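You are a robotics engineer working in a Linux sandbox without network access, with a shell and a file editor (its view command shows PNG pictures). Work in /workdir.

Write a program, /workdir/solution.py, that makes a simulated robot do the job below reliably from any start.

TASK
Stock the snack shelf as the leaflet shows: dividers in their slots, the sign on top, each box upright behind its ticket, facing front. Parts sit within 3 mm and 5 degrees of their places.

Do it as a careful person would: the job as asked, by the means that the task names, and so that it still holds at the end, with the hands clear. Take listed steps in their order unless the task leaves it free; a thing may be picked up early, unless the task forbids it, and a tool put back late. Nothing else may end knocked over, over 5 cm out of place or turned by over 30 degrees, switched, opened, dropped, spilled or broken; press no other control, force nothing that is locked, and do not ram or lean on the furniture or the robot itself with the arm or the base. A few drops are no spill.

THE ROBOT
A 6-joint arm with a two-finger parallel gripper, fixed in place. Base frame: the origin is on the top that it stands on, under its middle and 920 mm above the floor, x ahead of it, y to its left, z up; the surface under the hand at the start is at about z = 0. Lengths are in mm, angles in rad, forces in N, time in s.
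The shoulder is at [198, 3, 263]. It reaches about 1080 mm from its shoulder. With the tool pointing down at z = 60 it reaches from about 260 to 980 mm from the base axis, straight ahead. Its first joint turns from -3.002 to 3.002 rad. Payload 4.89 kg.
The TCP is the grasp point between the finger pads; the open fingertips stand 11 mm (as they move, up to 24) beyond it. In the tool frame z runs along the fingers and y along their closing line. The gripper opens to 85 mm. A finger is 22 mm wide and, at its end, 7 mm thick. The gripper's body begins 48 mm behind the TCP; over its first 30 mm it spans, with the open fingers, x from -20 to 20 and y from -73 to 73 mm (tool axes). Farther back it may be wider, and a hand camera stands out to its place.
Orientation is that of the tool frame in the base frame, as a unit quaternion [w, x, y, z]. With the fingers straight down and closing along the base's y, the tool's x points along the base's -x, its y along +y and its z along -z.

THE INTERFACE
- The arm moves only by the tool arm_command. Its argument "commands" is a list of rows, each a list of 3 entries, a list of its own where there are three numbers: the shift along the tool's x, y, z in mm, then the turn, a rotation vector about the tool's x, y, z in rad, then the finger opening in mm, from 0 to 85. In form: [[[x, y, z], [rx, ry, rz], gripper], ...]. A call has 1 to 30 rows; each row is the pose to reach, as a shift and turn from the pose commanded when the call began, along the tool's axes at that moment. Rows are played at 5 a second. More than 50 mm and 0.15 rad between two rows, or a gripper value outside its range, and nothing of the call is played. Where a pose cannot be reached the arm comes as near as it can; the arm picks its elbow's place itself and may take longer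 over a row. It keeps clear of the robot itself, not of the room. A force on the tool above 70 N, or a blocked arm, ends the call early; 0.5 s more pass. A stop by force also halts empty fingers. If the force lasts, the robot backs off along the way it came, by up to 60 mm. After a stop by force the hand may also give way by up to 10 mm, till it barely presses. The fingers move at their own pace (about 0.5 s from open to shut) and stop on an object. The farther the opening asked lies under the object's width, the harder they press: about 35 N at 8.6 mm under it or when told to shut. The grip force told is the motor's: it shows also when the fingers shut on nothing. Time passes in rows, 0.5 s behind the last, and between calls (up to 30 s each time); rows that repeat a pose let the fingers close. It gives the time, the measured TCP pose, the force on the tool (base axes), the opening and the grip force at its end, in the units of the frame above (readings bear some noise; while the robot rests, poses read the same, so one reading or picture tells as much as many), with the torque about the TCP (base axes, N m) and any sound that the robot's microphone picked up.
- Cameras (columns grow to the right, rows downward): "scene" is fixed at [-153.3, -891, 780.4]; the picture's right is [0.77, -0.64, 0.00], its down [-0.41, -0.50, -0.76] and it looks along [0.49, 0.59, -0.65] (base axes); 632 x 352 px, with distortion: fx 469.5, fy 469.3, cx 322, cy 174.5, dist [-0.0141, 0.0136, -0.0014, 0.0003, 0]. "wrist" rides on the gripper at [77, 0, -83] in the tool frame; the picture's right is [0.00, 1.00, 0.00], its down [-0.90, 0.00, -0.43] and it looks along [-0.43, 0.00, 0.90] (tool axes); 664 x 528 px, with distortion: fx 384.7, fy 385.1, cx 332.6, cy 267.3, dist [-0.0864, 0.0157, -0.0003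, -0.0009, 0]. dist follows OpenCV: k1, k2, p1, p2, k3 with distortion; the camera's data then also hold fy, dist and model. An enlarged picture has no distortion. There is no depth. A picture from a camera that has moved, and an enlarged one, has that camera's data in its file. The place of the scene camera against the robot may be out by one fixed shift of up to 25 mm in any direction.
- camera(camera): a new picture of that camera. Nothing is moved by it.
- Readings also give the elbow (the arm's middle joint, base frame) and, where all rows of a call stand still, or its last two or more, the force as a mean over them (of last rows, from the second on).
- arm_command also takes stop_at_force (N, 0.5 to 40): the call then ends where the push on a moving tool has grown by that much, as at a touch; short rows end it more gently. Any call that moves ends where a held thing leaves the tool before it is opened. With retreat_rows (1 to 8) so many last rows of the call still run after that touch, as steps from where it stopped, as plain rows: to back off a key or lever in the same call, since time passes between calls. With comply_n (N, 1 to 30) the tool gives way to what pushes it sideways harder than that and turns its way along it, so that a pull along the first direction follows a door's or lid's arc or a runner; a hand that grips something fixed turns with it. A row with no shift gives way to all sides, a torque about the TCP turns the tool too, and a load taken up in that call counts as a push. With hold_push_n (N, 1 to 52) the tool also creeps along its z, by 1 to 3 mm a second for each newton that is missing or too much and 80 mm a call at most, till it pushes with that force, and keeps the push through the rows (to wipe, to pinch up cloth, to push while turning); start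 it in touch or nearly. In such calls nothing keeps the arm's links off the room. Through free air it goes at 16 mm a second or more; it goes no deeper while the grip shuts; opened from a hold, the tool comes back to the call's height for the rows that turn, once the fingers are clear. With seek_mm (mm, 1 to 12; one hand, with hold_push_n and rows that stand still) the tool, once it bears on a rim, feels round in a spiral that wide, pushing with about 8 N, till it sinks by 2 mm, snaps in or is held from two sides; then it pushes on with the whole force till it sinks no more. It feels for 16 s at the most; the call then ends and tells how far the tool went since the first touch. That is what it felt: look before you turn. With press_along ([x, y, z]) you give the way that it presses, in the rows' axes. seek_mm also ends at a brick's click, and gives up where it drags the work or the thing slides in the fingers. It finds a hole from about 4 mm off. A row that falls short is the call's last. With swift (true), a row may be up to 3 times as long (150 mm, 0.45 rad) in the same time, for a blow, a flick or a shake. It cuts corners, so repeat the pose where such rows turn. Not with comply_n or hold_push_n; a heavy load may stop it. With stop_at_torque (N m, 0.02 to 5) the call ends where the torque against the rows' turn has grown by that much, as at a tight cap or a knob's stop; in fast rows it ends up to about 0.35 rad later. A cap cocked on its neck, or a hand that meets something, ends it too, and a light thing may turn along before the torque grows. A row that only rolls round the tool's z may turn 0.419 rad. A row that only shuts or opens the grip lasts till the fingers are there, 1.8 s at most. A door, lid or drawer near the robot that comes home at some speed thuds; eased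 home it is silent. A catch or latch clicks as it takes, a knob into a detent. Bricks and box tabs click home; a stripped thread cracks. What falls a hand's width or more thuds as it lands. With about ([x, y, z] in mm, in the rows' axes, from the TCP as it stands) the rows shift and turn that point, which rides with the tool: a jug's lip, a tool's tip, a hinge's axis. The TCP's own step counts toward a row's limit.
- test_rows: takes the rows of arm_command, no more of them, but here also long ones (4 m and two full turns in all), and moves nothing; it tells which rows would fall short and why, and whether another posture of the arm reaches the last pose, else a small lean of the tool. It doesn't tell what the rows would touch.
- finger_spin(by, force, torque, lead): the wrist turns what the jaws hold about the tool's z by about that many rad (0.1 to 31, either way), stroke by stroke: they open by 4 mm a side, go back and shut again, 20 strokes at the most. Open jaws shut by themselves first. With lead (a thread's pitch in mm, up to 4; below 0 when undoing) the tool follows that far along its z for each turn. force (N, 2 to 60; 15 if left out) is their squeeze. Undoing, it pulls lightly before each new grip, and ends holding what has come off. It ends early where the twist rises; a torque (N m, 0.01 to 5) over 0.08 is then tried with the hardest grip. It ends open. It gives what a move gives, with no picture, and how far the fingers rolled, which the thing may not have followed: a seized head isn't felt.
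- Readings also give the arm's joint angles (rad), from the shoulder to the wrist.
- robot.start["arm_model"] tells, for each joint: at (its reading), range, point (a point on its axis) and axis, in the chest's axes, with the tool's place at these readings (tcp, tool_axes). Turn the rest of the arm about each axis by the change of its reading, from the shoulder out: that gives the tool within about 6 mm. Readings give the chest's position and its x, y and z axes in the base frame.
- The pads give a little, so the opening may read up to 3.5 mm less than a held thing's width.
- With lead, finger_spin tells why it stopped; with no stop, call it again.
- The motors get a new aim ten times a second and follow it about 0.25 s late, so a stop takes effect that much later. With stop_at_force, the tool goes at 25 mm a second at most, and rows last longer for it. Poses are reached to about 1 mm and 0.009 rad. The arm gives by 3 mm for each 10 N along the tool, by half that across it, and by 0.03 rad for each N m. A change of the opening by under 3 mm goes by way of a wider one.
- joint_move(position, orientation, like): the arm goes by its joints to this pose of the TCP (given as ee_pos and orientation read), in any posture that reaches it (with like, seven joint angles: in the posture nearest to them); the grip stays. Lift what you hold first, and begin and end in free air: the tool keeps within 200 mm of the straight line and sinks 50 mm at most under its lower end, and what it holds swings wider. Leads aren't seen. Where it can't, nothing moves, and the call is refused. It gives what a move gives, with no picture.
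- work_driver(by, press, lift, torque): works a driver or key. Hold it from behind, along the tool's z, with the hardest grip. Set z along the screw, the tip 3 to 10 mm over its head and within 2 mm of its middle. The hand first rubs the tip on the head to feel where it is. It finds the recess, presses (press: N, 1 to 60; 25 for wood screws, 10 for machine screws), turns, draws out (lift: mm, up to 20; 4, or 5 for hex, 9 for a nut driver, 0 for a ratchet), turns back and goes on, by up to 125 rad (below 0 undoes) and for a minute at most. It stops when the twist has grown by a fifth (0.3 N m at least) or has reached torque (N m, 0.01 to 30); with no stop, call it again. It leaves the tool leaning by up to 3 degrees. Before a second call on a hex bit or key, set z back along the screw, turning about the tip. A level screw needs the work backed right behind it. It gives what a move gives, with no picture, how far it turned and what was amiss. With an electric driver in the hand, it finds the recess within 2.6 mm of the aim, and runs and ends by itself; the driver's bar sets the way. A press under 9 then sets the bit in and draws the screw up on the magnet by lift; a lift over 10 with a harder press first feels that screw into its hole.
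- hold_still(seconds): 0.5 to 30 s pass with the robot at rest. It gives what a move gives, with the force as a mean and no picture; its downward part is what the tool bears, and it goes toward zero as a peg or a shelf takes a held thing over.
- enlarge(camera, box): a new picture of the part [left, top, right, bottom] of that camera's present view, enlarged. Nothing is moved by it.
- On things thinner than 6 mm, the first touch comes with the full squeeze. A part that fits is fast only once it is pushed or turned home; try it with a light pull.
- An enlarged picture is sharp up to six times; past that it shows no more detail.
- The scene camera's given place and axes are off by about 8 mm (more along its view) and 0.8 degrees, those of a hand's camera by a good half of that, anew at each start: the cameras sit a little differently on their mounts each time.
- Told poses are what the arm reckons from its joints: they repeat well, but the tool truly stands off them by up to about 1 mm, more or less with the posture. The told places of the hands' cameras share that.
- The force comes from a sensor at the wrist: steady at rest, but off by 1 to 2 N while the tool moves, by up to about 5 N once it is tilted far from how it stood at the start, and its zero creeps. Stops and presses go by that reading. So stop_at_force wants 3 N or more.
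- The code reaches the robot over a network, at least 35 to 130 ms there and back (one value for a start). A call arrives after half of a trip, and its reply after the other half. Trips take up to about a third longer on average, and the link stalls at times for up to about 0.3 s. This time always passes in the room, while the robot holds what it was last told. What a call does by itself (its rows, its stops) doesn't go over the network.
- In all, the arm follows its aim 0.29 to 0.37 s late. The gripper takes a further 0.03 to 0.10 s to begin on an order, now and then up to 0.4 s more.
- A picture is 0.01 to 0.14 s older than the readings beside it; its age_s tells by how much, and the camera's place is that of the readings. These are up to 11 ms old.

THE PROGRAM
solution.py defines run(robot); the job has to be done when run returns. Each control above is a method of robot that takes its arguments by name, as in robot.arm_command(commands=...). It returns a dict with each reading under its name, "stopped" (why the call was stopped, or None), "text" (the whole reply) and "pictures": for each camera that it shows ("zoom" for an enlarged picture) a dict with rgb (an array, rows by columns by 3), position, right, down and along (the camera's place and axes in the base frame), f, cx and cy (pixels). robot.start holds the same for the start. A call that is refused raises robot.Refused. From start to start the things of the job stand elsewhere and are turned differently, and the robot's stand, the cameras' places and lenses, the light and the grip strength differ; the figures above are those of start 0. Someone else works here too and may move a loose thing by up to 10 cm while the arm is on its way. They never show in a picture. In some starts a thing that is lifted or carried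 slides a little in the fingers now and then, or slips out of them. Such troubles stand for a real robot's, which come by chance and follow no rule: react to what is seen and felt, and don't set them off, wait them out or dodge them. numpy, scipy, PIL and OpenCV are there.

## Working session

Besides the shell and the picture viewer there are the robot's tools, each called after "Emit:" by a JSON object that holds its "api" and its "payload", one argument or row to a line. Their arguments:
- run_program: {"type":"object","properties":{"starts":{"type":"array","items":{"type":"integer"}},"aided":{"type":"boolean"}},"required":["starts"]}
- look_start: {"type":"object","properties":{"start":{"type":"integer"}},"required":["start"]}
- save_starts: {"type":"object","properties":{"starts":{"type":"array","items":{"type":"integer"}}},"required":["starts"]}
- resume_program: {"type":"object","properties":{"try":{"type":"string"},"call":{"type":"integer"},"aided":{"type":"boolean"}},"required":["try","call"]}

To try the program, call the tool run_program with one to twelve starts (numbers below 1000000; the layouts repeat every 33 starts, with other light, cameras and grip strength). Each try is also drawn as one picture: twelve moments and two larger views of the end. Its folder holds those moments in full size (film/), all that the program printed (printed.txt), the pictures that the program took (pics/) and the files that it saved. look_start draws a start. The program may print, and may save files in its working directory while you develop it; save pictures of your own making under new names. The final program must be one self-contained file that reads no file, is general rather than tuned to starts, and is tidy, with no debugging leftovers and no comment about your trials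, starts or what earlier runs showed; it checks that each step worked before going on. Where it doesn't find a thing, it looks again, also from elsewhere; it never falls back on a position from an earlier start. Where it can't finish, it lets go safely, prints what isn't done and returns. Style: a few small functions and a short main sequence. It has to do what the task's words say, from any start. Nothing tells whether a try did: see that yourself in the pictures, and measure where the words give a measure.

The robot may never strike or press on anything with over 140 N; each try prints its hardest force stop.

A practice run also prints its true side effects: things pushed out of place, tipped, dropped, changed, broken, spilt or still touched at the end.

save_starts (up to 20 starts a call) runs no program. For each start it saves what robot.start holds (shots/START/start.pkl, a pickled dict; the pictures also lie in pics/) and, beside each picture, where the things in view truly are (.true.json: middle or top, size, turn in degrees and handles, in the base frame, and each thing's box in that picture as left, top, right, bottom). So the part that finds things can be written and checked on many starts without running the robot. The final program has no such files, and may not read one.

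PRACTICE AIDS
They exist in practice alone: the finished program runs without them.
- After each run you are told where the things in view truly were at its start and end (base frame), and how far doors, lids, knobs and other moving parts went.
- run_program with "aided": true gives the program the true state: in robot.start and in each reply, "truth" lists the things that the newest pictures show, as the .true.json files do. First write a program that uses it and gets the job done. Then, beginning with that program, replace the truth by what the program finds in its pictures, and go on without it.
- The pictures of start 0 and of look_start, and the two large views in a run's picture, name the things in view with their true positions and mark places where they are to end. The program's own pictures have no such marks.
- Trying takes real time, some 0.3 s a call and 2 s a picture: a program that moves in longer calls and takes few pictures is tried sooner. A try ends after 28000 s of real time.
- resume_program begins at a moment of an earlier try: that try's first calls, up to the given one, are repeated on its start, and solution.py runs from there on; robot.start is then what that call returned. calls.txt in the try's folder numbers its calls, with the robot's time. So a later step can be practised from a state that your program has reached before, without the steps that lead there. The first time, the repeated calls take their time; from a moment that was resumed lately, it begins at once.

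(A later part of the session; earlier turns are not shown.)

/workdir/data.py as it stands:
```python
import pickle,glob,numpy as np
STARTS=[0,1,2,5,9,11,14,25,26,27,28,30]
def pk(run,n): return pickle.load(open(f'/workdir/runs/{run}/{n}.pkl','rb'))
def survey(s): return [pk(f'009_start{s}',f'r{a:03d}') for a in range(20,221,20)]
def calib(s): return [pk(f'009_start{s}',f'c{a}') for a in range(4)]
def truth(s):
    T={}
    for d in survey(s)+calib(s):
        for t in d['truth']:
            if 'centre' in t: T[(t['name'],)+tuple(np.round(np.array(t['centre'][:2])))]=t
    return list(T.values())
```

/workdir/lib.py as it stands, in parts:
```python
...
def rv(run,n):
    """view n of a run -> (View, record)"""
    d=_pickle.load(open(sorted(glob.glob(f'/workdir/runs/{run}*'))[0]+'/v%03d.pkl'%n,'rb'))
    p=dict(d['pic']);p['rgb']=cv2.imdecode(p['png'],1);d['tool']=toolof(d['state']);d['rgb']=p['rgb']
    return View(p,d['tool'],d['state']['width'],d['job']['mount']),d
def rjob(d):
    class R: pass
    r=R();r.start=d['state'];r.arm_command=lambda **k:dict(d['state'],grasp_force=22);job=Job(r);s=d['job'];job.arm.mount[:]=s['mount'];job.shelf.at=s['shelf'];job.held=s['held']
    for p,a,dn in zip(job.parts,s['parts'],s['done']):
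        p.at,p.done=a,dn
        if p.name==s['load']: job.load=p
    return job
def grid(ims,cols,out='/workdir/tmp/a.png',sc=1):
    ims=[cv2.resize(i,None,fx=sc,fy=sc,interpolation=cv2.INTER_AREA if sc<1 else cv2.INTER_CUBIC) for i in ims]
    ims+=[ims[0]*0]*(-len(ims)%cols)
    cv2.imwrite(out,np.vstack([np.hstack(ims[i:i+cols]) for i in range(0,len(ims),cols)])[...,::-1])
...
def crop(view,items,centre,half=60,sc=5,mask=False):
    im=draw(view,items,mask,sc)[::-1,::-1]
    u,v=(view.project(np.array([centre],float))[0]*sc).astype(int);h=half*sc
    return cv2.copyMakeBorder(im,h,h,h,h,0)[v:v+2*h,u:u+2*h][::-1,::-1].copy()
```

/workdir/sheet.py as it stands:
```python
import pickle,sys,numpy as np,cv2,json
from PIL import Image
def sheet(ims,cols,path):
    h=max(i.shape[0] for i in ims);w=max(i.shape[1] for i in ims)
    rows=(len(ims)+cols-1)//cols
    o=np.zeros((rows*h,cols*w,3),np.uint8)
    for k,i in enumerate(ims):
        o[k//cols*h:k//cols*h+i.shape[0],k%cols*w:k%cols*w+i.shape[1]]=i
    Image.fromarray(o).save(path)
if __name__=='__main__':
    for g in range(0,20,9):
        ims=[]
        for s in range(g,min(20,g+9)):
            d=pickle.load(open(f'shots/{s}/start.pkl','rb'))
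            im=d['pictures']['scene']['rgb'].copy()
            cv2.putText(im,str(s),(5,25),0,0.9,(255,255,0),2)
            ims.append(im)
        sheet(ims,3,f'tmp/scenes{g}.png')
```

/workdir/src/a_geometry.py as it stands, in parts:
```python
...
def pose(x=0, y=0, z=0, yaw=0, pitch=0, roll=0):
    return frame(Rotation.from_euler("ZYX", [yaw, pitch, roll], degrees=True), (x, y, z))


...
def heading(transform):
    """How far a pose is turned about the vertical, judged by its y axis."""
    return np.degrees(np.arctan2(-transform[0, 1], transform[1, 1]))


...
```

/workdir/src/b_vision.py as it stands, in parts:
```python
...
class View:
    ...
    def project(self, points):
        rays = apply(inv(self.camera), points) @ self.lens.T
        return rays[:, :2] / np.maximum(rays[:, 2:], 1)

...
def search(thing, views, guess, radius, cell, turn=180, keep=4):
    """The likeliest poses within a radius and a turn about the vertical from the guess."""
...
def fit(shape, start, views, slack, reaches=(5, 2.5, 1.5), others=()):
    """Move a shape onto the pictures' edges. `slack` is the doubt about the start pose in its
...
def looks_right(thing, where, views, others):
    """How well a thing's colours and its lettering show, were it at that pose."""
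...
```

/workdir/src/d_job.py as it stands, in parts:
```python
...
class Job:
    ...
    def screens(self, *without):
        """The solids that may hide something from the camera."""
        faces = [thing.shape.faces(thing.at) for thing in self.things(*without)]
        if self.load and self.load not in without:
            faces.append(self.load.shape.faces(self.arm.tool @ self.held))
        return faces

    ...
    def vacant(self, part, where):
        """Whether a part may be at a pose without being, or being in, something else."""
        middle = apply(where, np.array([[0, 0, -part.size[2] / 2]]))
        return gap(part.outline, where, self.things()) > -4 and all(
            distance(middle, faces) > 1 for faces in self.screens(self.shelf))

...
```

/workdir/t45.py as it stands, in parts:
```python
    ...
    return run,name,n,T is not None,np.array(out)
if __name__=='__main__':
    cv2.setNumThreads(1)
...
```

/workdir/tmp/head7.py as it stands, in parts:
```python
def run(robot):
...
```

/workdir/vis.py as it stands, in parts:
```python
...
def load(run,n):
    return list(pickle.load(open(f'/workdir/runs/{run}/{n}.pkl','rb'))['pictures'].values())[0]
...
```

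```bash
cd /workdir; cat src/z_debug.py; cat lib.py; cat lg2.sh; cat rep.py; cat pv.py; cat sub.py
```

```text
# ---- practice-only logging
import pickle as _pk, time as _time, traceback as _tb
np.set_printoptions(precision=1, suppress=True, linewidth=200)
_S = dict(n=0, job=None, truth=[], t0=_time.time())
_log = open("log.txt", "w")
def _say(*a):
    print(*a, file=_log, flush=True)
def _p(T):
    return "None" if T is None else "(%.1f %.1f %.1f | %.1f)" % (*T[:3, 3], heading(T))
class _Robot:
    def __init__(s, r):
        s.r, s.start, s.calls, s.last = r, r.start, 0, r.start
        s.Refused = r.Refused
    def __getattr__(s, name):
        def call(**kw):
            o = getattr(s.r, name)(**kw); s.calls += 1
            job = _S["job"]
            if name == "camera" or name == "enlarge":
                if name == "enlarge": _say("   zoom", kw["box"], list(o["pictures"]), o["pictures"]["zoom"]["rgb"].shape)
                _S["n"] += 1
                pic = o["pictures"]["zoom" if name == "enlarge" else "wrist"]
                st = dict(shelf=job.shelf.at, parts=[p.at for p in job.parts], mount=job.arm.mount.copy(), held=job.held, load=job.load and job.load.name, done=[p.done for p in job.parts])
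                q = {k: v for k, v in pic.items() if k != "rgb"}
                q["png"] = cv2.imencode(".png", pic["rgb"])[1]
                _pk.dump(dict(pic=q, state={k: v for k, v in s.last.items() if k not in ("pictures", "truth")}, truth=o.get("truth"), job=st), open("v%03d.pkl" % _S["n"], "wb"))
                _say("   #%d view %d" % (s.calls, _S["n"]))
                _S["truth"] = o.get("truth") or []
                if job.load:
                    c = apply(job.arm.tool @ job.held, np.array([0, 0, -job.load.size[2] / 2]))
                    ts = [t for t in _S["truth"] if "centre" in t and norm(t["centre"] - c) < 35 and "stepped" not in t["name"]]
                    if ts:
                        t = min(ts, key=lambda t: norm(t["centre"] - c)); _say("      held truth - belief", t["centre"] - c, t.get("yaw"), t.get("tilt"))
                for t in _S["truth"]:
                    if "yaw" in t and "divider" not in t["name"]:
                        old = _S.get(t["name"]); _S[t["name"]] = t
                        if old and norm(np.subtract(old["centre"], t["centre"])) > 2.5:
                            _say("      TRUTH", t["name"], old["centre"], old["yaw"], "->", t["centre"], t["yaw"], t.get("tilt"))
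            elif name == "test_rows":
                if "every row" not in o["text"]: _say("   #%d test:" % s.calls, o["text"][:100])
            else:
                s.last = o
                if "seek_mm" in kw: _say("   SEEK", *[l for l in o["text"].split("\n") if "first touch" in l or "felt" in l])
                _say("   #%d %s n=%d t=%.0f" % (s.calls, name[:5], len(kw.get("commands", [])), o["clock"]), o["ee_pos"], "F", o["contact_force"], "w", o["width"], o["grasp_force"], o["stopped"] or "", o.get("sound") or "", *[l for l in o["text"].split("\n") if "sound" in l or "heard" in l])
            return o
        return call
def _wrap(cls, name, show):
    f = getattr(cls, name)
    def g(self, *a, **k):
        r = f(self, *a, **k)
        try: show(self, r, *a)
        except Exception as e: _say("logfail", name, e)
        return r
    setattr(cls, name, g)
_init = Job.__init__
def _i(self, robot):
    _init(self, robot); _S["job"] = self
ONLY = []
Job.__init__ = _i
_stock = Job.stock
def _st(self, part):
    if ONLY and not any(k in part.name for k in ONLY): return
    _say("==", part.name, _p(part.at), "real %.0f cpu %.0f" % (_time.time() - _S["t0"], _time.process_time()))
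    try: _stock(self, part)
    except Trouble as e:
        _say("!! TROUBLE", part.name, e); raise
Job.stock = _st
_wrap(Job, "choose", lambda s, r, p, *a: _say("  plan flip", r.flipped, "cost %.1f" % r.cost, "span", r.span, "lean %.0f" % np.degrees(np.arccos(min(1, r.seat[2, 2]))), "tilt %.0f" % np.degrees(np.arccos(-r.grasp[2, 2])), "tip", apply(r.grasp, np.array([0, 0, fingertip(r.span)])), "final", r.final, "at", _p(p.at)))
_wrap(Job, "survey", lambda s, r: _say("  survey", *[p.name + _p(p.at) for p in s.parts], "spots", *s.spots))
_wrap(Job, "find_shelf", lambda s, r, *a: _say("  shelf", r, _p(s.shelf.at), "mount", offset(np.eye(4), s.arm.mount)))
_wrap(Job, "candidates", lambda s, r, p, v, c, rad: _say("  cands r", rad, *["%.2f %s %s t%.0f;" % (q, f.size, _p(w), np.degrees(np.arccos(min(1, w[2, 2])))) for q, f, w in r[:4]]))
_wrap(Job, "seek", lambda s, r, p: _say("  seek found", r.size, _p(r.at)))
_wrap(Job, "in_place", lambda s, r, p, v: _say("  in_place", r))
def _fol(s, r, path):
    if not r: _say("        err", s.tool[:3, 3] - path[-1][:3, 3], np.round(offset(path[-1], s.tool)[3:] * 10), "dz")
_wrap(Arm, "follow", _fol)
_wrap(Job, "set_down", lambda s, r, seat: _say("   lower miss", offset(seat, s.arm.tool @ s.held), r))
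_wrap(Job, "plug_in", lambda s, r, seat: _say("   lower miss", offset(seat, s.arm.tool @ s.held), r))
_wrap(Arm, "held_fast", lambda s, r, way: _say("   TUG", r))
_wrap(Arm, "grip", lambda s, r, o: 15 < o < 30 and _say("   SQUEEZE %.1f" % s.opening, s.width, s.robot.last["grasp_force"], r))
_fh = fit_hold
def fit_hold(part, held, first, view):
    r = _fh(part, held, first, view)
    _say("     fit check_hold", offset(held, r[0])[[0, 2, 4]], "marks %d" % r[1])
    return r
_ft = fit_top
def fit_top(part, guess, view, others, reach=3):
    import sys
    r = _ft(part, guess, view, others, reach)
    _say("     fit", "verify" if sys._getframe(1).f_code.co_name == "in_place" else "top", offset(guess, r[0])[[0, 1, 5]], "support %.2f" % r[1])
    return r
_sg = sightings
def sightings(part, views, guess, radius, others, keep=4, slack=(0.3, 0, 0)):
    r = _sg(part, views, guess, radius, others, keep, slack)
    if radius in (4, 12):
        _say("     fit", "verify" if radius < 5 else "sightings", *["%s %.2f" % (offset(guess, w)[[0, 1, 5]], q) for q, w in r[:2]])
    return r
DROP = {}
_play = Arm.play
def _pl(self, path, **k):
    job = _S["job"]
    import sys
    if job.load and job.load.name in DROP and sys._getframe(1).f_code.co_name == "travel":
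        _play(self, path[:max(1, int(DROP.pop(job.load.name) * len(path)))])
        was = self.opening
        _say("   DROPPING at", _p(self.tool @ job.held))
        self.grip(job.span + 5); self.grip(was)
        raise Trouble("dropped on purpose")
    _play(self, path, **k)
Arm.play = _pl
_fit = fit
def fit(shape, start, views, slack, reaches=(5, 2.5, 1.5), others=()):
    r = _fit(shape, start, views, slack, reaches, others)
    import sys
    who = sys._getframe(1).f_code.co_name
    if who not in ("calibrate", "sightings", "<genexpr>", "fit_top"):
        _say("     fit", who, offset(start, r[0]), "support %.2f" % r[1], _p(r[0]))
    return r
_run = run
TEST = None
def run(robot):
    if TEST:
        rng = np.random.default_rng(int(robot.start["pictures"]["wrist"]["rgb"].sum()))
        names = [p.name for p in sum(make_steps(), [])]
        names = names[:8] if TEST == "dividers" or (TEST == "mixed" and rng.random() < 0.4) else names[10:]
        for n in rng.choice(names, 3, replace=False):
            ONLY.append(str(n)); DROP[str(n)] = rng.uniform(0.1, 0.95)
        _say("TEST", DROP)
    try: _run(_Robot(robot))
    except Exception:
        _say(_tb.format_exc()); print(_tb.format_exc()[-700:])
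    _say("END real %.0f cpu %.0f" % (_time.time() - _S["t0"], _time.process_time()))
import glob,time
exec(''.join(open(f).read() for f in sorted(glob.glob('/workdir/src/[a-d]_*.py'))))
from sheet import sheet
from data import *
def toolof(o): return frame(Rotation.from_quat(o['orientation'],scalar_first=True),o['ee_pos'])
def mkview(d,mount):
    o=d['state'];return View(list(d['pictures'].values())[0],toolof(o),o['width'],mount)
def draw(view,items,mask=True,sc=1):
    im=np.float32(view.rgb)
    if mask: im[view.free<.5]=im[view.free<.5]*0.6+(0,0,90)
    im=cv2.resize(im.clip(0,255).astype(np.uint8),None,fx=sc,fy=sc,interpolation=cv2.INTER_CUBIC)
    for sh,T in items:
        P=apply(T,sh.points);P=P[view.shows(P,sh.faces(T))]
        for u in (view.project(P)+.5)*sc-.5: cv2.circle(im,(int(u[0]*16),int(u[1]*16)),12,(255,0,255),-1,cv2.LINE_AA,4)
    return im[::-1,::-1].copy()
def tpose(t):
    c=t['centre']
    if 'stepped' in t['name']: return pose(c[0],c[1],0,t['yaw'])
    return pose(c[0],c[1],t['foot_top_z'][1],t['yaw']+(90 if 'divider' in t['name'] else 0))
np.set_printoptions(precision=2,suppress=True,linewidth=170)
import pickle as _pickle
def rv(run,n):
    """view n of a run -> (View, record)"""
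    d=_pickle.load(open(sorted(glob.glob(f'/workdir/runs/{run}*'))[0]+'/v%03d.pkl'%n,'rb'))
    p=dict(d['pic']);p['rgb']=cv2.imdecode(p['png'],1);d['tool']=toolof(d['state']);d['rgb']=p['rgb']
    return View(p,d['tool'],d['state']['width'],d['job']['mount']),d
def rjob(d):
    class R: pass
    r=R();r.start=d['state'];r.arm_command=lambda **k:dict(d['state'],grasp_force=22);job=Job(r);s=d['job'];job.arm.mount[:]=s['mount'];job.shelf.at=s['shelf'];job.held=s['held']
    for p,a,dn in zip(job.parts,s['parts'],s['done']):
        p.at,p.done=a,dn
        if p.name==s['load']: job.load=p
    return job
def grid(ims,cols,out='/workdir/tmp/a.png',sc=1):
    ims=[cv2.resize(i,None,fx=sc,fy=sc,interpolation=cv2.INTER_AREA if sc<1 else cv2.INTER_CUBIC) for i in ims]
    ims+=[ims[0]*0]*(-len(ims)%cols)
    cv2.imwrite(out,np.vstack([np.hstack(ims[i:i+cols]) for i in range(0,len(ims),cols)])[...,::-1])
def show(run,ns,cols=3,sc=1,box=None):
    ims=[]
    for n in ns:
        im=rv(run,n)[1]['rgb'][::-1,::-1].copy()
        if box: im=im[box[1]:box[3],box[0]:box[2]].copy()
        cv2.putText(im,str(n),(4,18),0,.6,(255,255,0),2);ims.append(im)
    grid(ims,cols,sc=sc)
def crop(view,items,centre,half=60,sc=5,mask=False):
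    im=draw(view,items,mask,sc)[::-1,::-1]
    u,v=(view.project(np.array([centre],float))[0]*sc).astype(int);h=half*sc
    return cv2.copyMakeBorder(im,h,h,h,h,0)[v:v+2*h,u:u+2*h][::-1,::-1].copy()
#!/bin/sh
# lg2.sh RUN NAME [width] : all attempts of a part
awk -v n="== $2" '/^== /{f=(index($0,n)==1)} f' runs/$1/log.txt | grep -v "^        err" | sed -e 's/stopped in row \([0-9]*\): the force on the tool changed.*/TOUCH \1/' -e 's/stopped in row \([0-9]*\): the held thing left.*/LEFT \1/' -e 's/arm_c //' -e 's/  */ /g' -e 's/would fall short: //' | cut -c1-${3:-150}
"""compact report of runs: rep.py 017"""
from lib import *
import sys,re,os,pickle
def report(run):
    L=open(f'runs/{run}/log.txt').read().split('\n');name='';out=[];cur=None
    for l in L:
        if l.startswith('== '):
            name=re.match(r'== (.*?) (\(|None)',l).group(1);cur=[name.replace('divider ','d').replace('back ','b').replace('front ','f')[:6]];out.append(cur)
        if cur is None: continue
        m=re.search(r'view (\d+)',l)
        if m and len(cur)==1: cur.append('v'+m.group(1))
        nums=lambda:np.array(re.findall(r'-?\d+\.?\d*',l[l.index('['):l.index(']')]),float)
        if 'fit check_hold' in l:
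            e=nums();mt=float(l.split()[-1])
            if abs(e[1])>2.5 or abs(e[2])>1.5 or abs(e[0])>1.5 or mt<35: cur.append('hold(%.0f,%.0f,%.0f m%d)'%(*e,mt))
        elif 'lower miss' in l:
            e=nums()
            if abs(e[2])>3 or abs(e[4])>1.5 or norm(e[:2])>1.8: cur.append('miss(%.0f,%.0f,%.0f p%.0f)'%tuple(e[[0,1,2,4]]))
        elif 'SEEK' in l: cur.append('SEEK'+''.join(re.findall(r'\[[^\]]*\]',l)[:1]))
        elif 'TUG' in l: cur.append('tug'+l.split()[-1][0])
        elif 'TROUBLE' in l: cur.append('!!'+l[len(name)+12:][:50])
        elif 'seek found' in l: cur.append('found'+l[12:].replace(' ',''))
        elif 'in_place False' in l: cur.append('notin')
        elif 'DROPPING' in l: cur.append('DROP')
        elif 'final False' in l: cur.append('park')
        elif ' test:' in l:
            if cur[-1][0]=='T' and cur[-1][1:].isdigit(): cur[-1]='T%d'%(int(cur[-1][1:])+1)
            else: cur.append('T1')
        elif 'joint' in l and '#' in l: cur.append('flip')
        elif 'left the tool' in l: cur.append('LEFT')
        elif 'fit sightings' in l:
            if '[' not in l or norm(nums())>3.5: cur.append('sight'+(str(nums().round()) if '[' in l else '-'))
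        elif 'fit verify' in l:
            if '[' not in l or norm(nums()[:2])>2.4: cur.append('ver'+(str(nums()) if '[' in l else '-'))
        elif 'track_shelf' in l:
            sp=float(re.search(r'support ([\d.]+)',l).group(1))
            if sp<.55 or norm(nums()[:2])>1.6: cur.append('shelf%s%.2f'%(nums()[:2],sp))
        elif 'thud' in l or 'crack' in l: cur.append('SOUND')
    print(run,'|',' | '.join(' '.join(c) for c in out if len(c)>2),'|',[l for l in L if l.startswith('END')],'TRACEBACK' if any('Traceback' in l for l in L) else '')
    fs=sorted(glob.glob(f'runs/{run}/v*.pkl'));last={};TS=None
    for f in fs:
        d=pickle.load(open(f,'rb'));S=d['job']['shelf']
        if S is None or not d['truth']: continue
        TS=next((t['centre'][:2] for t in d['truth'] if 'stepped' in t['name']),TS)
        if TS is not None: S=pose(*TS,0,heading(S))
        for p in PARTS:
            c=apply(S@p.place,np.array([0,0,-p.size[2]/2]));key='divider' if 'divider' in p.name else p.name[:3]
            if key!='divider': ts=[t for t in d['truth'] if key in t['name'] and 'yaw' in t]
            else: ts=[t for t in d['truth'] if key in t['name'] and 'centre' in t and norm(t['centre']-c)<25]
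            if ts: last[p.name]=((ts[0]['centre']-c)@S[:3,:3],(ts[0]['yaw']-heading(S)+(90 if key=='divider' else 180))%(180 if key=='divider' else 360)-(90 if key=='divider' else 180),ts[0].get('tilt'))
    if last:
        print('   unseen',[p.name for p in PARTS if p.name not in last],'off:',[(k,e.round(1).tolist(),round(y),t) for k,(e,y,t) in last.items() if norm(e)>2.3 or abs(y)>2.5 or (t or 0)>2])
        E=np.array([e for k,(e,y,t) in last.items() if 'div' not in k and norm(e)<6]);print('   boxes mean',E.mean(0),'sd',E.std(0))
PARTS=sum(make_steps(),[])
for a in sys.argv[1:]:
    for r in sorted(glob.glob(f'runs/{a}*')): report(os.path.basename(r))
import sys,pickle,cv2,numpy as np
ims=[]
for a in sys.argv[2:]:
    r,n=a.split(':');d=pickle.load(open(f'runs/{r}/v{int(n):03d}.pkl','rb'))
    im=cv2.imdecode(d['pic']['png'],1)[...,::-1].copy();im=cv2.resize(im,(520,int(520*im.shape[0]/im.shape[1])));im=im[:410];im=np.pad(im,((0,410-len(im)),(0,0),(0,0)))
    cv2.putText(im,a,(5,15),0,.5,(0,255,255),1);ims.append(im)
k=int(sys.argv[1]);ims+=[ims[0]*0]*(-len(ims)%k)
cv2.imwrite('tmp/a.png',np.vstack([np.hstack(ims[i:i+k]) for i in range(0,len(ims),k)]))
def sub(p,*pairs):
    s=open(p).read()
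    for a,b in pairs:
        assert s.count(a)==1,(s.count(a),a)
        s=s.replace(a,b)
    open(p,'w').write(s)
```

```bash
cd /workdir; ./lg2.sh 065_start166 "front divider 4" 220; echo ------; ./lg2.sh 065_start146 "front divider 3" 200 | head -120
```

```text
== front divider 4 (2.6 410.2 56.0 | -131.9) real 669 cpu 45
 #212 n=25 t=324 [319.7, 199.5, 256.1] F [0.3, -0.2, 0.3] w 60.5 0.0 
 #213 n=19 t=329 [369.0, 257.9, 340.0] F [-0.8, 0.5, 0.1] w 60.5 0.1 
 #214 joint n=0 t=334 [368.9, 258.2, 340.6] F [-0.5, 0.7, -0.2] w 60.5 0.0 
 plan flip False cost 7.6 span 4 lean 0 tilt 10 tip [ -2.7 0. -30.1] final True at (2.6 410.2 56.0 | -131.9)
 #223 n=25 t=340 [171.8, 411.4, 235.0] F [0.8, 0.1, 0.4] w 60.5 0.0 
 #224 n=22 t=345 [-33.8, 440.2, 145.7] F [-0.1, 0.7, 0.5] w 60.5 0.1 
 #225 view 42
 #227 n=3 t=347 [1.8, 409.3, 146.5] F [-0.6, 0.9, 0.1] w 60.5 0.0 
 #228 view 43
 fit sightings [ 0.5 -1.5 -0.5] 0.56 [ 0.5 -1.5 -0.5] 0.56
 fit top [ 0. -0. -0.] support 0.75
 #229 n=2 t=348 [0.5, 409.2, 146.3] F [-0.1, 0.6, 0.3] w 15.7 0.0 
 #230 n=21 t=353 [0.3, 410.1, 49.3] F [0.0, 0.3, 0.6] w 15.7 0.0 
 #231 n=3 t=355 [0.5, 409.9, 49.3] F [1.0, -1.1, 0.9] w 3.8 27.2 
 #232 n=5 t=356 [0.2, 410.2, 74.7] F [-0.5, 0.2, 0.0] w 3.8 27.1 
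 #235 n=25 t=363 [292.4, 178.4, 206.4] F [0.4, 0.6, 0.8] w 3.8 27.3 
 #236 n=11 t=366 [313.6, 60.1, 115.7] F [0.1, 0.3, 0.6] w 3.8 27.3 
 #237 view 44
 held truth - belief [ 0.3 0.6 -0.2] 130.0 0
 fit track_shelf [-0.5 0.7 0.2 0. -0. 0. ] support 0.67 (277.1 186.8 0.6 | -49.5)
 #238 n=8 t=368 [314.3, 60.6, 87.9] F [0.4, 0.1, 0.6] w 3.8 27.2 
 #239 n=21 t=370 [314.5, 61.3, 79.3] F [0.4, -0.1, 0.4] w 3.8 27.6 TOUCH 7
 SEEK the tool went since the first touch: [-0.1, -3.5, -7.6]
 #240 n=10 t=384 [314.6, 57.8, 71.5] F [-0.3, 0.9, 8.1] w 3.8 26.7 stopped in row 10: it sank and bears again, or is held from two sides; the commanded pose is now the measured one 
 #241 n=2 t=385 [314.6, 57.8, 73.1] F [0.3, 0.1, 0.1] w 3.8 27.7 
 #242 n=9 t=387 [311.7, 61.1, 73.0] F [0.6, -0.3, 0.7] w 3.8 27.4 
 #243 n=2 t=388 [314.4, 58.6, 73.2] F [0.1, 0.0, 0.6] w 3.8 26.9 
 TUG False
 SEEK the tool went since the first touch: [-3.9, -5.2, -9.2]
 #244 n=10 t=406 [310.6, 53.5, 62.0] F [-8.7, 6.3, 11.7] w 3.8 27.1 
 #245 n=2 t=407 [310.5, 53.5, 62.0] F [-7.0, 4.4, 5.0] w 3.8 27.0 
 #246 n=9 t=408 [310.3, 53.5, 62.2] F [-0.6, 0.7, 0.9] w 3.8 26.9 TOUCH 3
 #247 n=2 t=409 [311.0, 54.2, 63.8] F [-1.6, 1.5, -0.3] w 3.8 27.1 
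 TUG True
 lower miss [-7.3 -3.3 9.6 2.2 -5.8 4.4] True
 #248 n=3 t=410 [311.6, 54.1, 64.2] F [0.3, 0.2, 0.5] w 9.9 0.0 
 #249 n=6 t=412 [310.8, 54.2, 119.3] F [0.2, 0.2, -0.2] w 9.9 0.1 
 #251 n=4 t=414 [315.1, 61.0, 145.4] F [0.1, -0.1, 0.5] w 60.5 0.0 
 #252 view 45
 fit verify [ 0.8 -3.3 10.7] 0.37 [-1.7 -1.3 3.3] 0.36
 in_place True
------
== front divider 3 (281.8 -279.2 55.7 | 177.1) real 614 cpu 45
 plan flip True cost 6.1 span 4 lean 0 tilt 0 tip [ 0. 0. -32.] final True at (281.8 -279.2 55.7 | 177.1)
 #186 n=25 t=284 [305.4, -279.0, 147.2] F [-0.3, -0.1, 0.1] w 60.5 0.1 
 #187 n=4 t=285 [278.9, -326.9, 145.7] F [-0.2, 0.3, 0.4] w 60.5 0.0 
 #188 view 38
 #190 n=3 t=286 [282.3, -279.3, 146.8] F [-0.8, 0.0, 0.6] w 60.5 0.1 
 #191 view 39
 fit sightings [ 0.7 -0.4 -0.7] 0.58 [ 0.7 -0.4 -0.7] 0.58
 fit top [ 0. -0. -0.] support 0.84
 #192 n=2 t=288 [281.3, -278.6, 146.6] F [0.3, 0.0, 0.4] w 18.5 0.0 
 #193 n=21 t=293 [280.6, -278.6, 47.4] F [0.0, 0.0, 1.4] w 18.5 0.1 
 #194 n=3 t=294 [280.7, -278.5, 47.4] F [-0.8, 0.1, 0.8] w 3.9 36.7 
 #195 n=5 t=296 [281.4, -278.9, 72.8] F [-0.4, -0.3, 0.4] w 3.9 36.7 
 #197 n=14 t=298 [309.2, -196.3, 184.2] F [0.0, -0.1, 0.6] w 0.0 32.9 LEFT 7
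!! TROUBLE front divider 3 LEFT 7
 #198 n=3 t=300 [308.9, -199.6, 183.9] F [-0.5, 0.5, 0.5] w 14.0 0.0 
 #199 n=7 t=302 [308.6, -199.4, 243.8] F [-0.2, -0.3, 0.8] w 14.0 0.0 
== front divider 3 None real 644 cpu 46
 #202 n=22 t=307 [368.7, 258.8, 339.5] F [-0.2, -0.1, -0.4] w 14.0 0.0 
 #203 joint n=0 t=313 [368.8, 258.9, 339.4] F [-0.5, 0.0, 0.3] w 14.0 0.1 
 #205 n=17 t=317 [246.5, -245.3, 339.2] F [-1.5, 0.9, 0.9] w 85.1 0.1 
 #206 view 40
 #208 n=5 t=319 [382.1, -332.3, 339.8] F [-1.3, 0.9, 0.2] w 85.1 0.1 
 #209 view 41
 #211 n=7 t=321 [498.6, -144.3, 340.2] F [-0.7, 0.5, 0.8] w 85.1 0.1 
 #212 view 42
 #214 n=5 t=323 [364.9, -59.3, 340.0] F [-0.9, 1.0, 0.3] w 85.1 0.1 
 #215 view 43
 cands r 220 0.46 (34, 4, 52) (257.1 -276.9 53.0 | 2.7) t1; 0.44 (34, 4, 52) (273.3 -276.3 52.8 | 2.7) t1; 0.42 (52, 34, 4) (499.9 -195.2 7.6 | -88.9) t4; 0.39 (52, 34, 4) (499.1 -195.0 11.1 | -88.7) 
 #217 n=9 t=327 [176.7, -300.6, 339.6] F [-1.1, 0.7, 0.1] w 85.1 0.0 
 #218 view 44
 zoom [199, 286, 420, 462] ['zoom'] (524, 664, 3)
 #219 view 45
 #221 n=5 t=329 [285.1, -417.8, 340.6] F [-0.9, 0.2, 0.9] w 85.1 0.1 
 #222 view 46
 zoom [349, 262, 570, 438] ['zoom'] (524, 664, 3)
 #223 view 47
 #225 n=7 t=331 [444.9, -266.6, 339.0] F [-1.4, 0.9, 1.2] w 85.1 0.1 
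 #226 view 48
 zoom [372, 105, 593, 281] ['zoom'] (524, 664, 3)
 #227 view 49
 #229 n=5 t=334 [337.5, -150.8, 339.8] F [-0.6, 0.5, 0.2] w 85.1 0.0 
 #230 view 50
 zoom [242, 63, 463, 239] ['zoom'] (524, 664, 3)
 #231 view 51
 cands r 40 0.38 (34, 4, 52) (256.5 -276.7 51.8 | 2.8) t1; 0.37 (34, 4, 52) (256.6 -276.6 51.8 | 2.6) t2; 0.35 (34, 4, 52) (273.7 -275.9 51.7 | 2.3) t0; 0.27 (52, 34, 4) (256.6 -252.0 12.1 | 88.6) t6;
 #233 n=7 t=337 [185.9, -294.5, 340.1] F [-0.8, 0.5, 0.3] w 85.1 0.0 
 #234 view 52
 zoom [190, 288, 412, 464] ['zoom'] (524, 664, 3)
 #235 view 53
 #237 n=5 t=339 [299.2, -408.0, 339.4] F [-0.8, 0.8, 0.9] w 85.1 0.0 
 #238 view 54
 zoom [339, 265, 560, 441] ['zoom'] (524, 664, 3)
 #239 view 55
 #241 n=7 t=342 [454.6, -253.0, 341.3] F [-0.8, 0.7, 0.3] w 85.1 0.0 
 #242 view 56
 zoom [363, 102, 584, 278] ['zoom'] (524, 664, 3)
 #243 view 57
 #245 n=5 t=344 [342.2, -139.3, 340.1] F [-1.2, 1.1, 0.4] w 85.1 0.1 
 #246 view 58
 zoom [233, 58, 454, 234] ['zoom'] (524, 664, 3)
 #247 view 59
 cands r 40 0.39 (34, 4, 52) (256.4 -276.6 52.0 | 2.9) t0; 0.37 (34, 4, 52) (274.0 -275.8 51.9 | 2.6) t1; 0.37 (34, 4, 52) (274.0 -275.8 51.9 | 2.5) t1; 0.31 (52, 34, 4) (277.6 -263.2 19.2 | -2.9) t4;
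 #249 n=12 t=348 [170.1, -470.5, 340.2] F [-1.0, 0.3, 0.2] w 85.1 0.0 
 #250 view 60
 #252 n=6 t=350 [321.5, -381.8, 340.7] F [-0.6, 0.2, 0.6] w 85.1 0.0 
 #253 view 61
 #255 n=6 t=352 [432.6, -250.7, 340.0] F [-0.9, 1.1, 0.6] w 85.1 0.0 
 #256 view 62
 #258 n=6 t=355 [491.6, -86.3, 340.1] F [-1.1, 0.8, 0.5] w 85.1 0.0 
 #259 view 63
 #261 n=6 t=357 [492.3, 86.8, 339.6] F [-1.6, 0.7, 0.7] w 85.1 0.0 
 #262 view 64
 #264 n=6 t=359 [432.0, 249.9, 339.6] F [-1.2, 0.9, 1.0] w 85.1 0.1 
 #265 view 65
 #267 n=6 t=361 [321.4, 382.8, 340.4] F [-0.3, 0.0, 0.7] w 85.1 0.0 
 #268 view 66
 #270 n=6 t=363 [170.9, 469.8, 340.8] F [-0.4, 0.5, 1.1] w 85.1 0.1 
 #271 view 67
 #273 n=6 t=366 [0.1, 499.1, 340.3] F [-0.5, 0.3, 0.6] w 85.1 0.1 
 #274 view 68
 cands r 750
!! TROUBLE front divider 3 it was not found
 #275 n=7 t=369 [0.4, 499.3, 400.0] F [-0.6, 0.2, 0.9] w 85.1 0.0 
== front divider 3 None real 800 cpu 54
 #303 n=9 t=410 [247.6, -245.9, 339.8] F [-1.1, 0.3, 0.3] w 85.1 0.1 
 #304 view 73
 #306 n=5 t=412 [381.1, -331.7, 339.9] F [-1.3, 0.1, 0.4] w 85.1 0.1 
 #307 view 74
 #309 n=7 t=414 [500.4, -145.4, 339.4] F [-1.5, 1.6, 0.5] w 85.1 0.0 
 #310 view 75
 #312 n=5 t=416 [364.5, -60.3, 338.7] F [0.1, 0.8, 1.3] w 85.1 0.2 
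 #313 view 76
 cands r 220 0.45 (34, 4, 52) (273.4 -276.4 52.6 | 2.5) t1; 0.44 (52, 34, 4) (499.8 -195.1 6.7 | -89.0) t5; 0.40 (52, 34, 4) (499.0 -195.2 11.2 | -88.5) t6; 0.27 (52, 34, 4) (534.2 -353.8 75.1 | 80.5)
 #315 n=9 t=420 [185.3, -294.5, 341.7] F [-0.1, 0.1, -0.1] w 85.1 0.1 
 #316 view 77
 zoom [190, 290, 412, 466] ['zoom'] (524, 664, 3)
 #317 view 78
 #319 n=5 t=422 [299.3, -408.1, 338.9] F [-0.9, 0.6, 0.7] w 85.1 0.0 
 #320 view 79
 zoom [338, 263, 560, 439] ['zoom'] (524, 664, 3)
 #321 view 80
 #323 n=7 t=424 [453.8, -253.1, 340.3] F [-1.0, 0.6, 0.6] w 85.1 0.0 
 #324 view 81
 zoom [362, 102, 583, 278] ['zoom'] (524, 664, 3)
 #325 view 82
 #327 n=5 t=427 [342.7, -139.9, 340.1] F [-0.7, 0.5, 0.6] w 85.1 0.1 
 #328 view 83
 zoom [233, 59, 454, 235] ['zoom'] (524, 664, 3)
 #329 view 84
 cands r 40 0.41 (34, 4, 52) (256.3 -276.7 51.8 | 2.9) t0; 0.36 (34, 4, 52) (274.0 -275.9 51.7 | 2.6) t1; 0.35 (34, 4, 52) (274.1 -275.9 51.6 | 2.4) t1; 0.32 (52, 34, 4) (277.4 -263.2 18.4 | -3.0) t3;
 #331 n=4 t=430 [363.5, -223.4, 339.7] F [-1.0, 1.0, 0.9] w 85.1 0.2 
 #332 view 85
 zoom [132, 288, 353, 464] ['zoom'] (524, 664, 3)
 #333 view 86
 #335 n=5 t=432 [513.1, -280.2, 340.0] F [-0.2, 0.8, 0.5] w 85.1 0.1 
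 #336 view 87
 zoom [266, 264, 488, 440] ['zoom'] (524, 664, 3)
 #337 view 88
 #339 n=7 t=434 [591.4, -75.1, 340.3] F [-0.9, 0.7, 1.0] w 85.1 0.1 
```

```bash
cd /workdir; ./lg2.sh 065_start162 "front divider 4" 220 | grep -v "^ #.*n=" | head -70; echo ------; grep survey runs/065_start191/log.txt | cut -c1-900; ./lg2.sh 065_start191 "front divider 4" 220 | grep -v "^ #" | head -40
```

```text
== front divider 4 (516.8 -485.5 56.0 | -29.8) real 656 cpu 46
 plan flip False cost 4.1 span 4 lean 0 tilt 0 tip [ -0. 0. -32.] final True at (516.8 -485.5 56.0 | -29.8)
 #213 view 42
 #216 view 43
 fit sightings
!! TROUBLE front divider 4 it is not where it was seen
== front divider 4 None real 672 cpu 46
 #222 view 44
 #225 view 45
 #228 view 46
 #231 view 47
 cands r 220 0.52 (52, 34, 4) (297.7 -683.7 27.4 | -90.0) t3; 0.51 (52, 34, 4) (555.4 -537.6 77.0 | -89.8) t4; 0.49 (52, 34, 4) (514.9 -466.9 7.8 | -90.0) t4; 0.45 (52, 34, 4) (514.1 -418.9 21.8 | 80.7) t2;
 #234 view 48
 zoom [0, 331, 221, 507] ['zoom'] (524, 664, 3)
 #235 view 49
 #238 view 50
 zoom [80, 293, 301, 469] ['zoom'] (524, 664, 3)
 #239 view 51
 #242 view 52
 zoom [104, 41, 325, 217] ['zoom'] (524, 664, 3)
 #243 view 53
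 #246 view 54
 zoom [0, 0, 221, 176] ['zoom'] (524, 664, 3)
 #247 view 55
 cands r 40 0.48 (52, 34, 4) (297.9 -680.7 30.8 | -92.3) t5; 0.37 (52, 34, 4) (287.8 -672.6 27.2 | -0.0) t12; 0.37 (52, 34, 4) (261.8 -716.7 25.5 | 0.4) t6; 0.28 (52, 34, 4) (292.6 -678.7 14.6 | 0.5) t12;
 #250 view 56
 zoom [0, 352, 221, 528] ['zoom'] (524, 664, 3)
 #251 view 57
 #254 view 58
 zoom [31, 314, 252, 490] ['zoom'] (524, 664, 3)
 #255 view 59
 #258 view 60
 zoom [63, 17, 284, 193] ['zoom'] (524, 664, 3)
 #259 view 61
 #262 view 62
 zoom [0, 0, 221, 176] ['zoom'] (524, 664, 3)
 #263 view 63
 cands r 40 0.45 (52, 34, 4) (554.8 -531.2 77.9 | -91.1) t8; 0.39 (52, 34, 4) (554.8 -517.5 78.4 | -90.2) t8; 0.36 (52, 34, 4) (558.0 -521.5 84.8 | -34.2) t2; 0.34 (52, 34, 4) (518.4 -554.8 9.4 | -89.2) t6;
 #266 view 64
 #269 view 65
 #272 view 66
 #275 view 67
 #278 view 68
 #281 view 69
 #284 view 70
 #287 view 71
 #290 view 72
 cands r 750
!! TROUBLE front divider 4 it was not found
== front divider 4 None real 766 cpu 52
 #296 view 73
 #299 view 74
 #302 view 75
 #305 view 76
 cands r 220 0.53 (52, 34, 4) (297.7 -683.6 28.0 | -89.9) t3; 0.49 (52, 34, 4) (514.8 -467.0 7.7 | -90.0) t4; 0.45 (52, 34, 4) (513.6 -418.1 23.8 | 80.3) t1; 0.44 (52, 34, 4) (555.3 -538.6 77.0 | -90.0) t5;
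 #308 view 77
 zoom [0, 329, 221, 505] ['zoom'] (524, 664, 3)
 #309 view 78
 #312 view 79
 zoom [81, 296, 302, 472] ['zoom'] (524, 664, 3)
 #313 view 80
 #316 view 81
 zoom [102, 39, 324, 215] ['zoom'] (524, 664, 3)
 #317 view 82
 #320 view 83
 zoom [0, 0, 221, 176] ['zoom'] (524, 664, 3)
 #321 view 84
 cands r 40 0.50 (52, 34, 4) (298.8 -681.0 30.0 | -90.0) t4; 0.37 (52, 34, 4) (262.1 -716.4 25.1 | -0.2) t5; 0.34 (52, 34, 4) (289.6 -674.5 25.0 | -0.7) t11; 0.30 (52, 34, 4) (292.7 -678.5 15.4 | 0.3) t9;
 #324 view 85
 zoom [0, 313, 221, 489] ['zoom'] (524, 664, 3)
------
  survey back divider 1(510.6 -119.1 55.9 | -132.8) back divider 2(488.9 -98.5 55.9 | -134.2) back divider 3(467.2 -77.9 55.8 | -133.8) back divider 4(-4.6 408.6 56.0 | -138.9) front divider 1(445.2 -57.7 55.8 | -133.9) front divider 2(15.1 386.1 55.9 | -139.1) front divider 3(34.1 363.1 56.0 | -138.1) front divider 4None sign(145.4 546.4 149.5 | -49.4) pretzels(63.2 550.4 104.1 | -49.9) wafers(8.0 503.0 100.0 | -53.5) cocoa(654.9 -56.8 108.2 | -39.9) oats(564.9 -169.5 95.8 | -40.3) cheese bites(572.1 21.3 104.4 | -43.1) gummies(-31.5 441.0 64.1 | -157.8) mints(94.3 422.2 74.0 | 132.8) toffee(137.2 464.0 70.2 | -48.4) fig rolls(523.2 -31.1 78.1 | -45.8) almonds(606.3 -108.9 72.1 | -42.8) spots [391.4 371.1] [366. 402.] [416.9 340.2] [442.3 309.3]
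== front divider 4 None real 685 cpu 46
 cands r 750 0.38 (34, 4, 52) (801.4 -366.8 52.5 | -51.7) t4;
 zoom [0, 351, 221, 527] ['zoom'] (524, 664, 3)
 zoom [0, 317, 221, 493] ['zoom'] (524, 664, 3)
 zoom [0, 3, 221, 179] ['zoom'] (524, 664, 3)
 zoom [0, 0, 221, 176] ['zoom'] (524, 664, 3)
 cands r 40 0.26 (34, 4, 52) (787.2 -347.5 55.9 | -45.0) t1;
!! TROUBLE front divider 4 it was not found
== front divider 4 None real 754 cpu 49
 cands r 750 0.34 (34, 4, 52) (799.9 -365.3 52.4 | -52.1) t6;
 zoom [0, 352, 221, 528] ['zoom'] (524, 664, 3)
 zoom [0, 316, 221, 492] ['zoom'] (524, 664, 3)
 zoom [0, 2, 221, 178] ['zoom'] (524, 664, 3)
 zoom [0, 0, 221, 176] ['zoom'] (524, 664, 3)
 cands r 40
!! TROUBLE front divider 4 it was not found
== front divider 4 None real 811 cpu 51
 cands r 750
!! TROUBLE front divider 4 it was not found
== front divider 4 None real 845 cpu 53
 cands r 750 0.35 (34, 4, 52) (800.5 -365.0 52.0 | -51.8) t5;
 zoom [0, 351, 221, 527] ['zoom'] (524, 664, 3)
 zoom [0, 315, 221, 491] ['zoom'] (524, 664, 3)
 zoom [0, 4, 221, 180] ['zoom'] (524, 664, 3)
 zoom [0, 0, 221, 176] ['zoom'] (524, 664, 3)
 cands r 40
!! TROUBLE front divider 4 it was not found
```

```bash
cd /workdir; grep survey runs/065_start162/log.txt | cut -c1-700; cat > t70.py <<'E'
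from lib import *
import sys
def show_at(run,ns,c,half=70,sc=3):
    ims=[]
    for n in ns:
        v,d=rv(run,n)
        u=v.project(np.array([c],float))[0]
        if not(0<u[0]<700 and 0<u[1]<560): continue
        im=crop(v,[],c,half,sc);cv2.putText(im,f'{run[-3:]}:{n}',(4,18),0,.6,(255,255,0),2);ims.append(im)
    return ims
if __name__=='__main__':
    ims=show_at('065_start162',range(1,10),(286,394,56))[:4];ims+=[ims[0]*0]*(4-len(ims))
    b=show_at('065_start191',range(1,10),(54,341,56))[:4];ims+=b+[ims[0]*0]*(4-len(b))
    ims+=show_at('065_start146',[45,47,49,51],(265,-276,40),140,1)[:0]
    grid(ims,4)
E
python3 t70.py
```

```text
  survey back divider 1(280.3 -229.6 55.6 | -178.0) back divider 2(281.1 -259.6 55.6 | -178.4) back divider 3(283.0 -319.4 55.7 | -178.7) back divider 4(282.0 -289.6 55.7 | -178.8) front divider 1(286.8 335.6 55.8 | -177.8) front divider 2(285.8 365.5 55.9 | -177.5) front divider 3(287.4 305.7 55.8 | -177.0) front divider 4(516.8 -485.5 56.0 | -29.8) sign(489.8 407.1 148.7 | -88.3) pretzels(428.2 462.7 104.1 | -89.6) wafers(355.6 460.2 100.1 | -92.1) cocoa(428.9 -377.1 108.1 | -85.3) oats(296.4 -385.1 95.8 | -52.7) cheese bites(425.8 -262.9 104.4 | -89.3) gummies(283.4 469.1 64.0 | -86.5) mints(359.0 345.9 74.1 | -87.1) toffee(431.0 348.4 69.9 | -88.3) fig rolls(353.8 -265.4 78.1 | -91.0) al
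```

View /workdir/tmp/a.png

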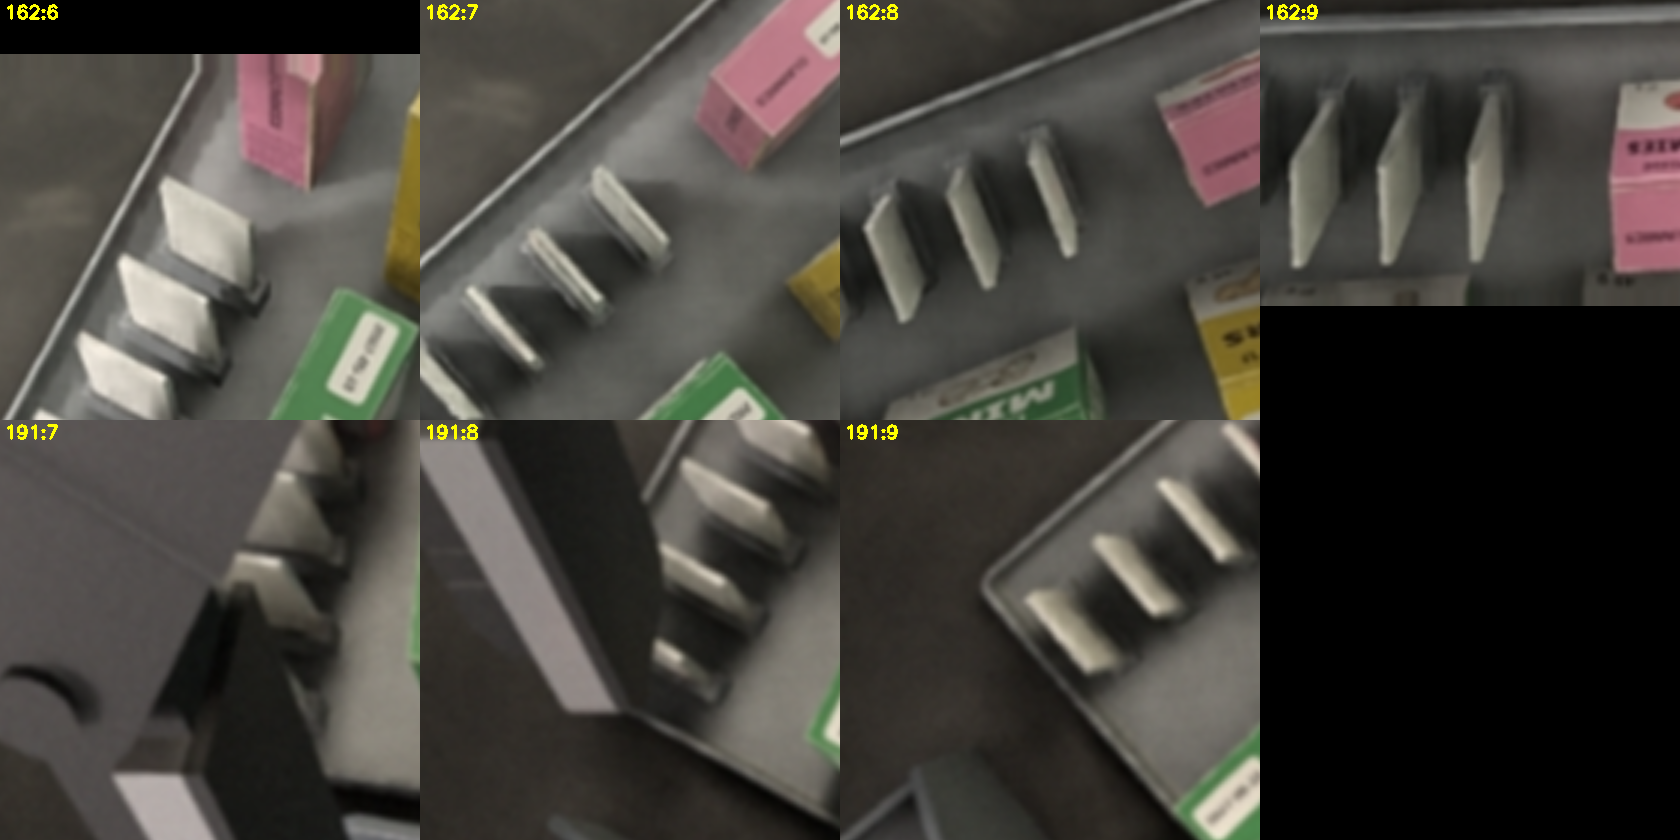

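```bash
cd /workdir; cat > t71.py <<'E'
from lib import *
import sys
for run,c in (('065_start162',(286,394)),('065_start191',(54,341))):
    _,d=rv(run,15);job=rjob(d)
    views=[rv(run,n)[0] for n in range(1,10)]
    for v in views: v.mount=job.arm.mount
    for p in job.parts[:8]: p.at=None
    part=job.parts[0];guess=pose(300,0,56,yaw=-90)
    t=time.time();S=search(part,views,guess,750,2.5,90,200);print('search',time.time()-t)
    for i,s in enumerate(S):
        w,sup=fit(part.outline,s,views,(3,3,.3,0,0,4),others=job.screens())
        col=looks_right(part,w,views,job.screens())[0]
        r=sup*np.sqrt(max(col,0))
        if r>.2 or norm(s[:2,3]-c)<20: print(i,s[:2,3].round(),round(heading(s)),'->',w[:2,3].round(),round(heading(w)),'%.2f %.2f %.2f'%(sup,col,r),job.vacant(part,w),'<<<' if norm(s[:2,3]-c)<20 else '')
E
python3 t71.py
```

```text
search 0.9747822284698486
0 [ 280. -230.] -180 -> [ 280. -230.] -178 0.79 0.57 0.59 True 
1 [ 282. -290.] -180 -> [ 282. -290.] -179 0.73 0.53 0.53 True 
3 [ 282. -320.] -180 -> [ 283. -319.] -179 0.78 0.52 0.57 True 
4 [ 280. -260.] -180 -> [ 281. -260.] -178 0.81 0.53 0.59 True 
8 [ 518. -485.] -33 -> [ 517. -485.] -30 0.52 0.31 0.29 True 
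9 [288. 335.] -180 -> [287. 336.] -178 0.76 0.33 0.43 True 
18 [288. 305.] -172 -> [287. 306.] -177 0.71 0.31 0.39 True 
20 [ 110. -612.] -90 -> [ 111. -606.] -102 0.57 0.13 0.20 True 
24 [285. 365.] -172 -> [286. 365.] -178 0.73 0.30 0.40 True 
25 [ 740. -245.] -16 -> [ 741. -246.] -16 0.59 0.18 0.25 True 
28 [ 100. -720.] -139 -> [  98. -721.] -131 0.60 0.17 0.24 True 
32 [ 152. -745.] -90 -> [ 153. -745.] -91 0.69 0.19 0.30 True 
34 [ 748. -432.] -49 -> [ 748. -435.] -48 0.51 0.20 0.23 True 
36 [285. 395.] -180 -> [285. 395.] -178 0.72 0.30 0.39 True <<<
62 [ -52. -685.] -164 -> [ -52. -686.] -157 0.52 0.16 0.21 True 
71 [ 545. -450.] -98 -> [ 545. -449.] -97 0.51 0.21 0.23 True 
85 [ 332. -298.] -98 -> [ 337. -294.] -98 0.55 0.24 0.27 True 
103 [ 335. -258.] -82 -> [ 338. -258.] -86 0.52 0.25 0.26 False 
107 [ 335. -275.] -98 -> [ 338. -279.] -94 0.65 0.15 0.25 False 
194 [ -35. -665.] -164 -> [ -36. -665.] -154 0.59 0.13 0.21 True 
search 0.9153802394866943
0 [ 510. -120.] -131 -> [ 511. -119.] -133 0.88 0.59 0.68 True 
1 [ 488. -100.] -131 -> [489. -99.] -134 0.79 0.61 0.61 True 
2 [468. -78.] -131 -> [467. -78.] -134 0.77 0.58 0.59 True 
3 [445. -58.] -131 -> [445. -58.] -134 0.73 0.56 0.55 True 
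4 [ 772. -340.] -49 -> [ 775. -340.] -48 0.38 0.39 0.24 True 
5 [ -5. 408.] -139 -> [ -5. 409.] -139 0.81 0.46 0.55 True 
6 [ 15. 388.] -139 -> [ 15. 386.] -139 0.73 0.44 0.48 True 
15 [745. -18.] -172 -> [744. -18.] -169 0.38 0.31 0.21 True 
17 [ 35. 365.] -139 -> [ 34. 363.] -138 0.68 0.36 0.41 True 
38 [745.  18.] -57 -> [744.  19.] -56 0.46 0.22 0.21 True 
75 [ 52. 340.] -139 -> [ 54. 341.] -139 0.58 0.29 0.31 True <<<
126 [525. -62.] -49 -> [530. -61.] -46 0.57 0.16 0.23 False 
152 [ 52. 322.] -147 -> [ 50. 316.] -155 0.21 -0.02 0.00 True <<<
```

```bash
cd /workdir; python3 pv.py 3 065_start146:45 065_start146:47 065_start146:49 065_start146:51 065_start146:40 065_start146:39; python3 - <<'E'
import pickle
d=pickle.load(open('/workdir/runs/065_start146/v045.pkl','rb'))
for t in d['truth']:
    if 'divider' in t['name']: print(t)
E
```

```text
{'name': 'shelf divider', 'centre': [376.0, -84.0, 90.0], 'size': [4.0, 34.0, 52.0], 'yaw': -85.0, 'tilt': 0, 'foot_top_z': [64.0, 116.0]}
{'name': 'shelf divider', 'centre': [371.0, -22.0, 90.0], 'size': [4.0, 34.0, 52.0], 'yaw': -85.0, 'tilt': 0, 'foot_top_z': [64.0, 116.0]}
{'name': 'shelf divider', 'centre': [357.0, 133.0, 90.0], 'size': [4.0, 34.0, 52.0], 'yaw': -85.0, 'tilt': 0, 'foot_top_z': [64.0, 116.0]}
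{'name': 'shelf divider', 'centre': [363.0, 58.0, 90.0], 'size': [4.0, 34.0, 52.0], 'yaw': -85.0, 'tilt': 0, 'foot_top_z': [64.0, 116.0]}
{'name': 'shelf divider', 'centre': [286.0, 73.0, 34.0], 'size': [4.0, 34.0, 52.0], 'yaw': -85.0, 'tilt': 2, 'foot_top_z': [8.0, 60.0]}
{'name': 'shelf divider', 'centre': [264.0, 290.0, 30.0], 'size': [4.0, 34.0, 52.0], 'yaw': -94.0, 'tilt': 0, 'foot_top_z': [4.0, 56.0]}
{'name': 'shelf divider', 'centre': [265.0, -276.0, 33.0], 'size': [4.0, 34.0, 52.0], 'yaw': -88.0, 'tilt': 90, 'foot_top_z': [16.0, 51.0]}
```

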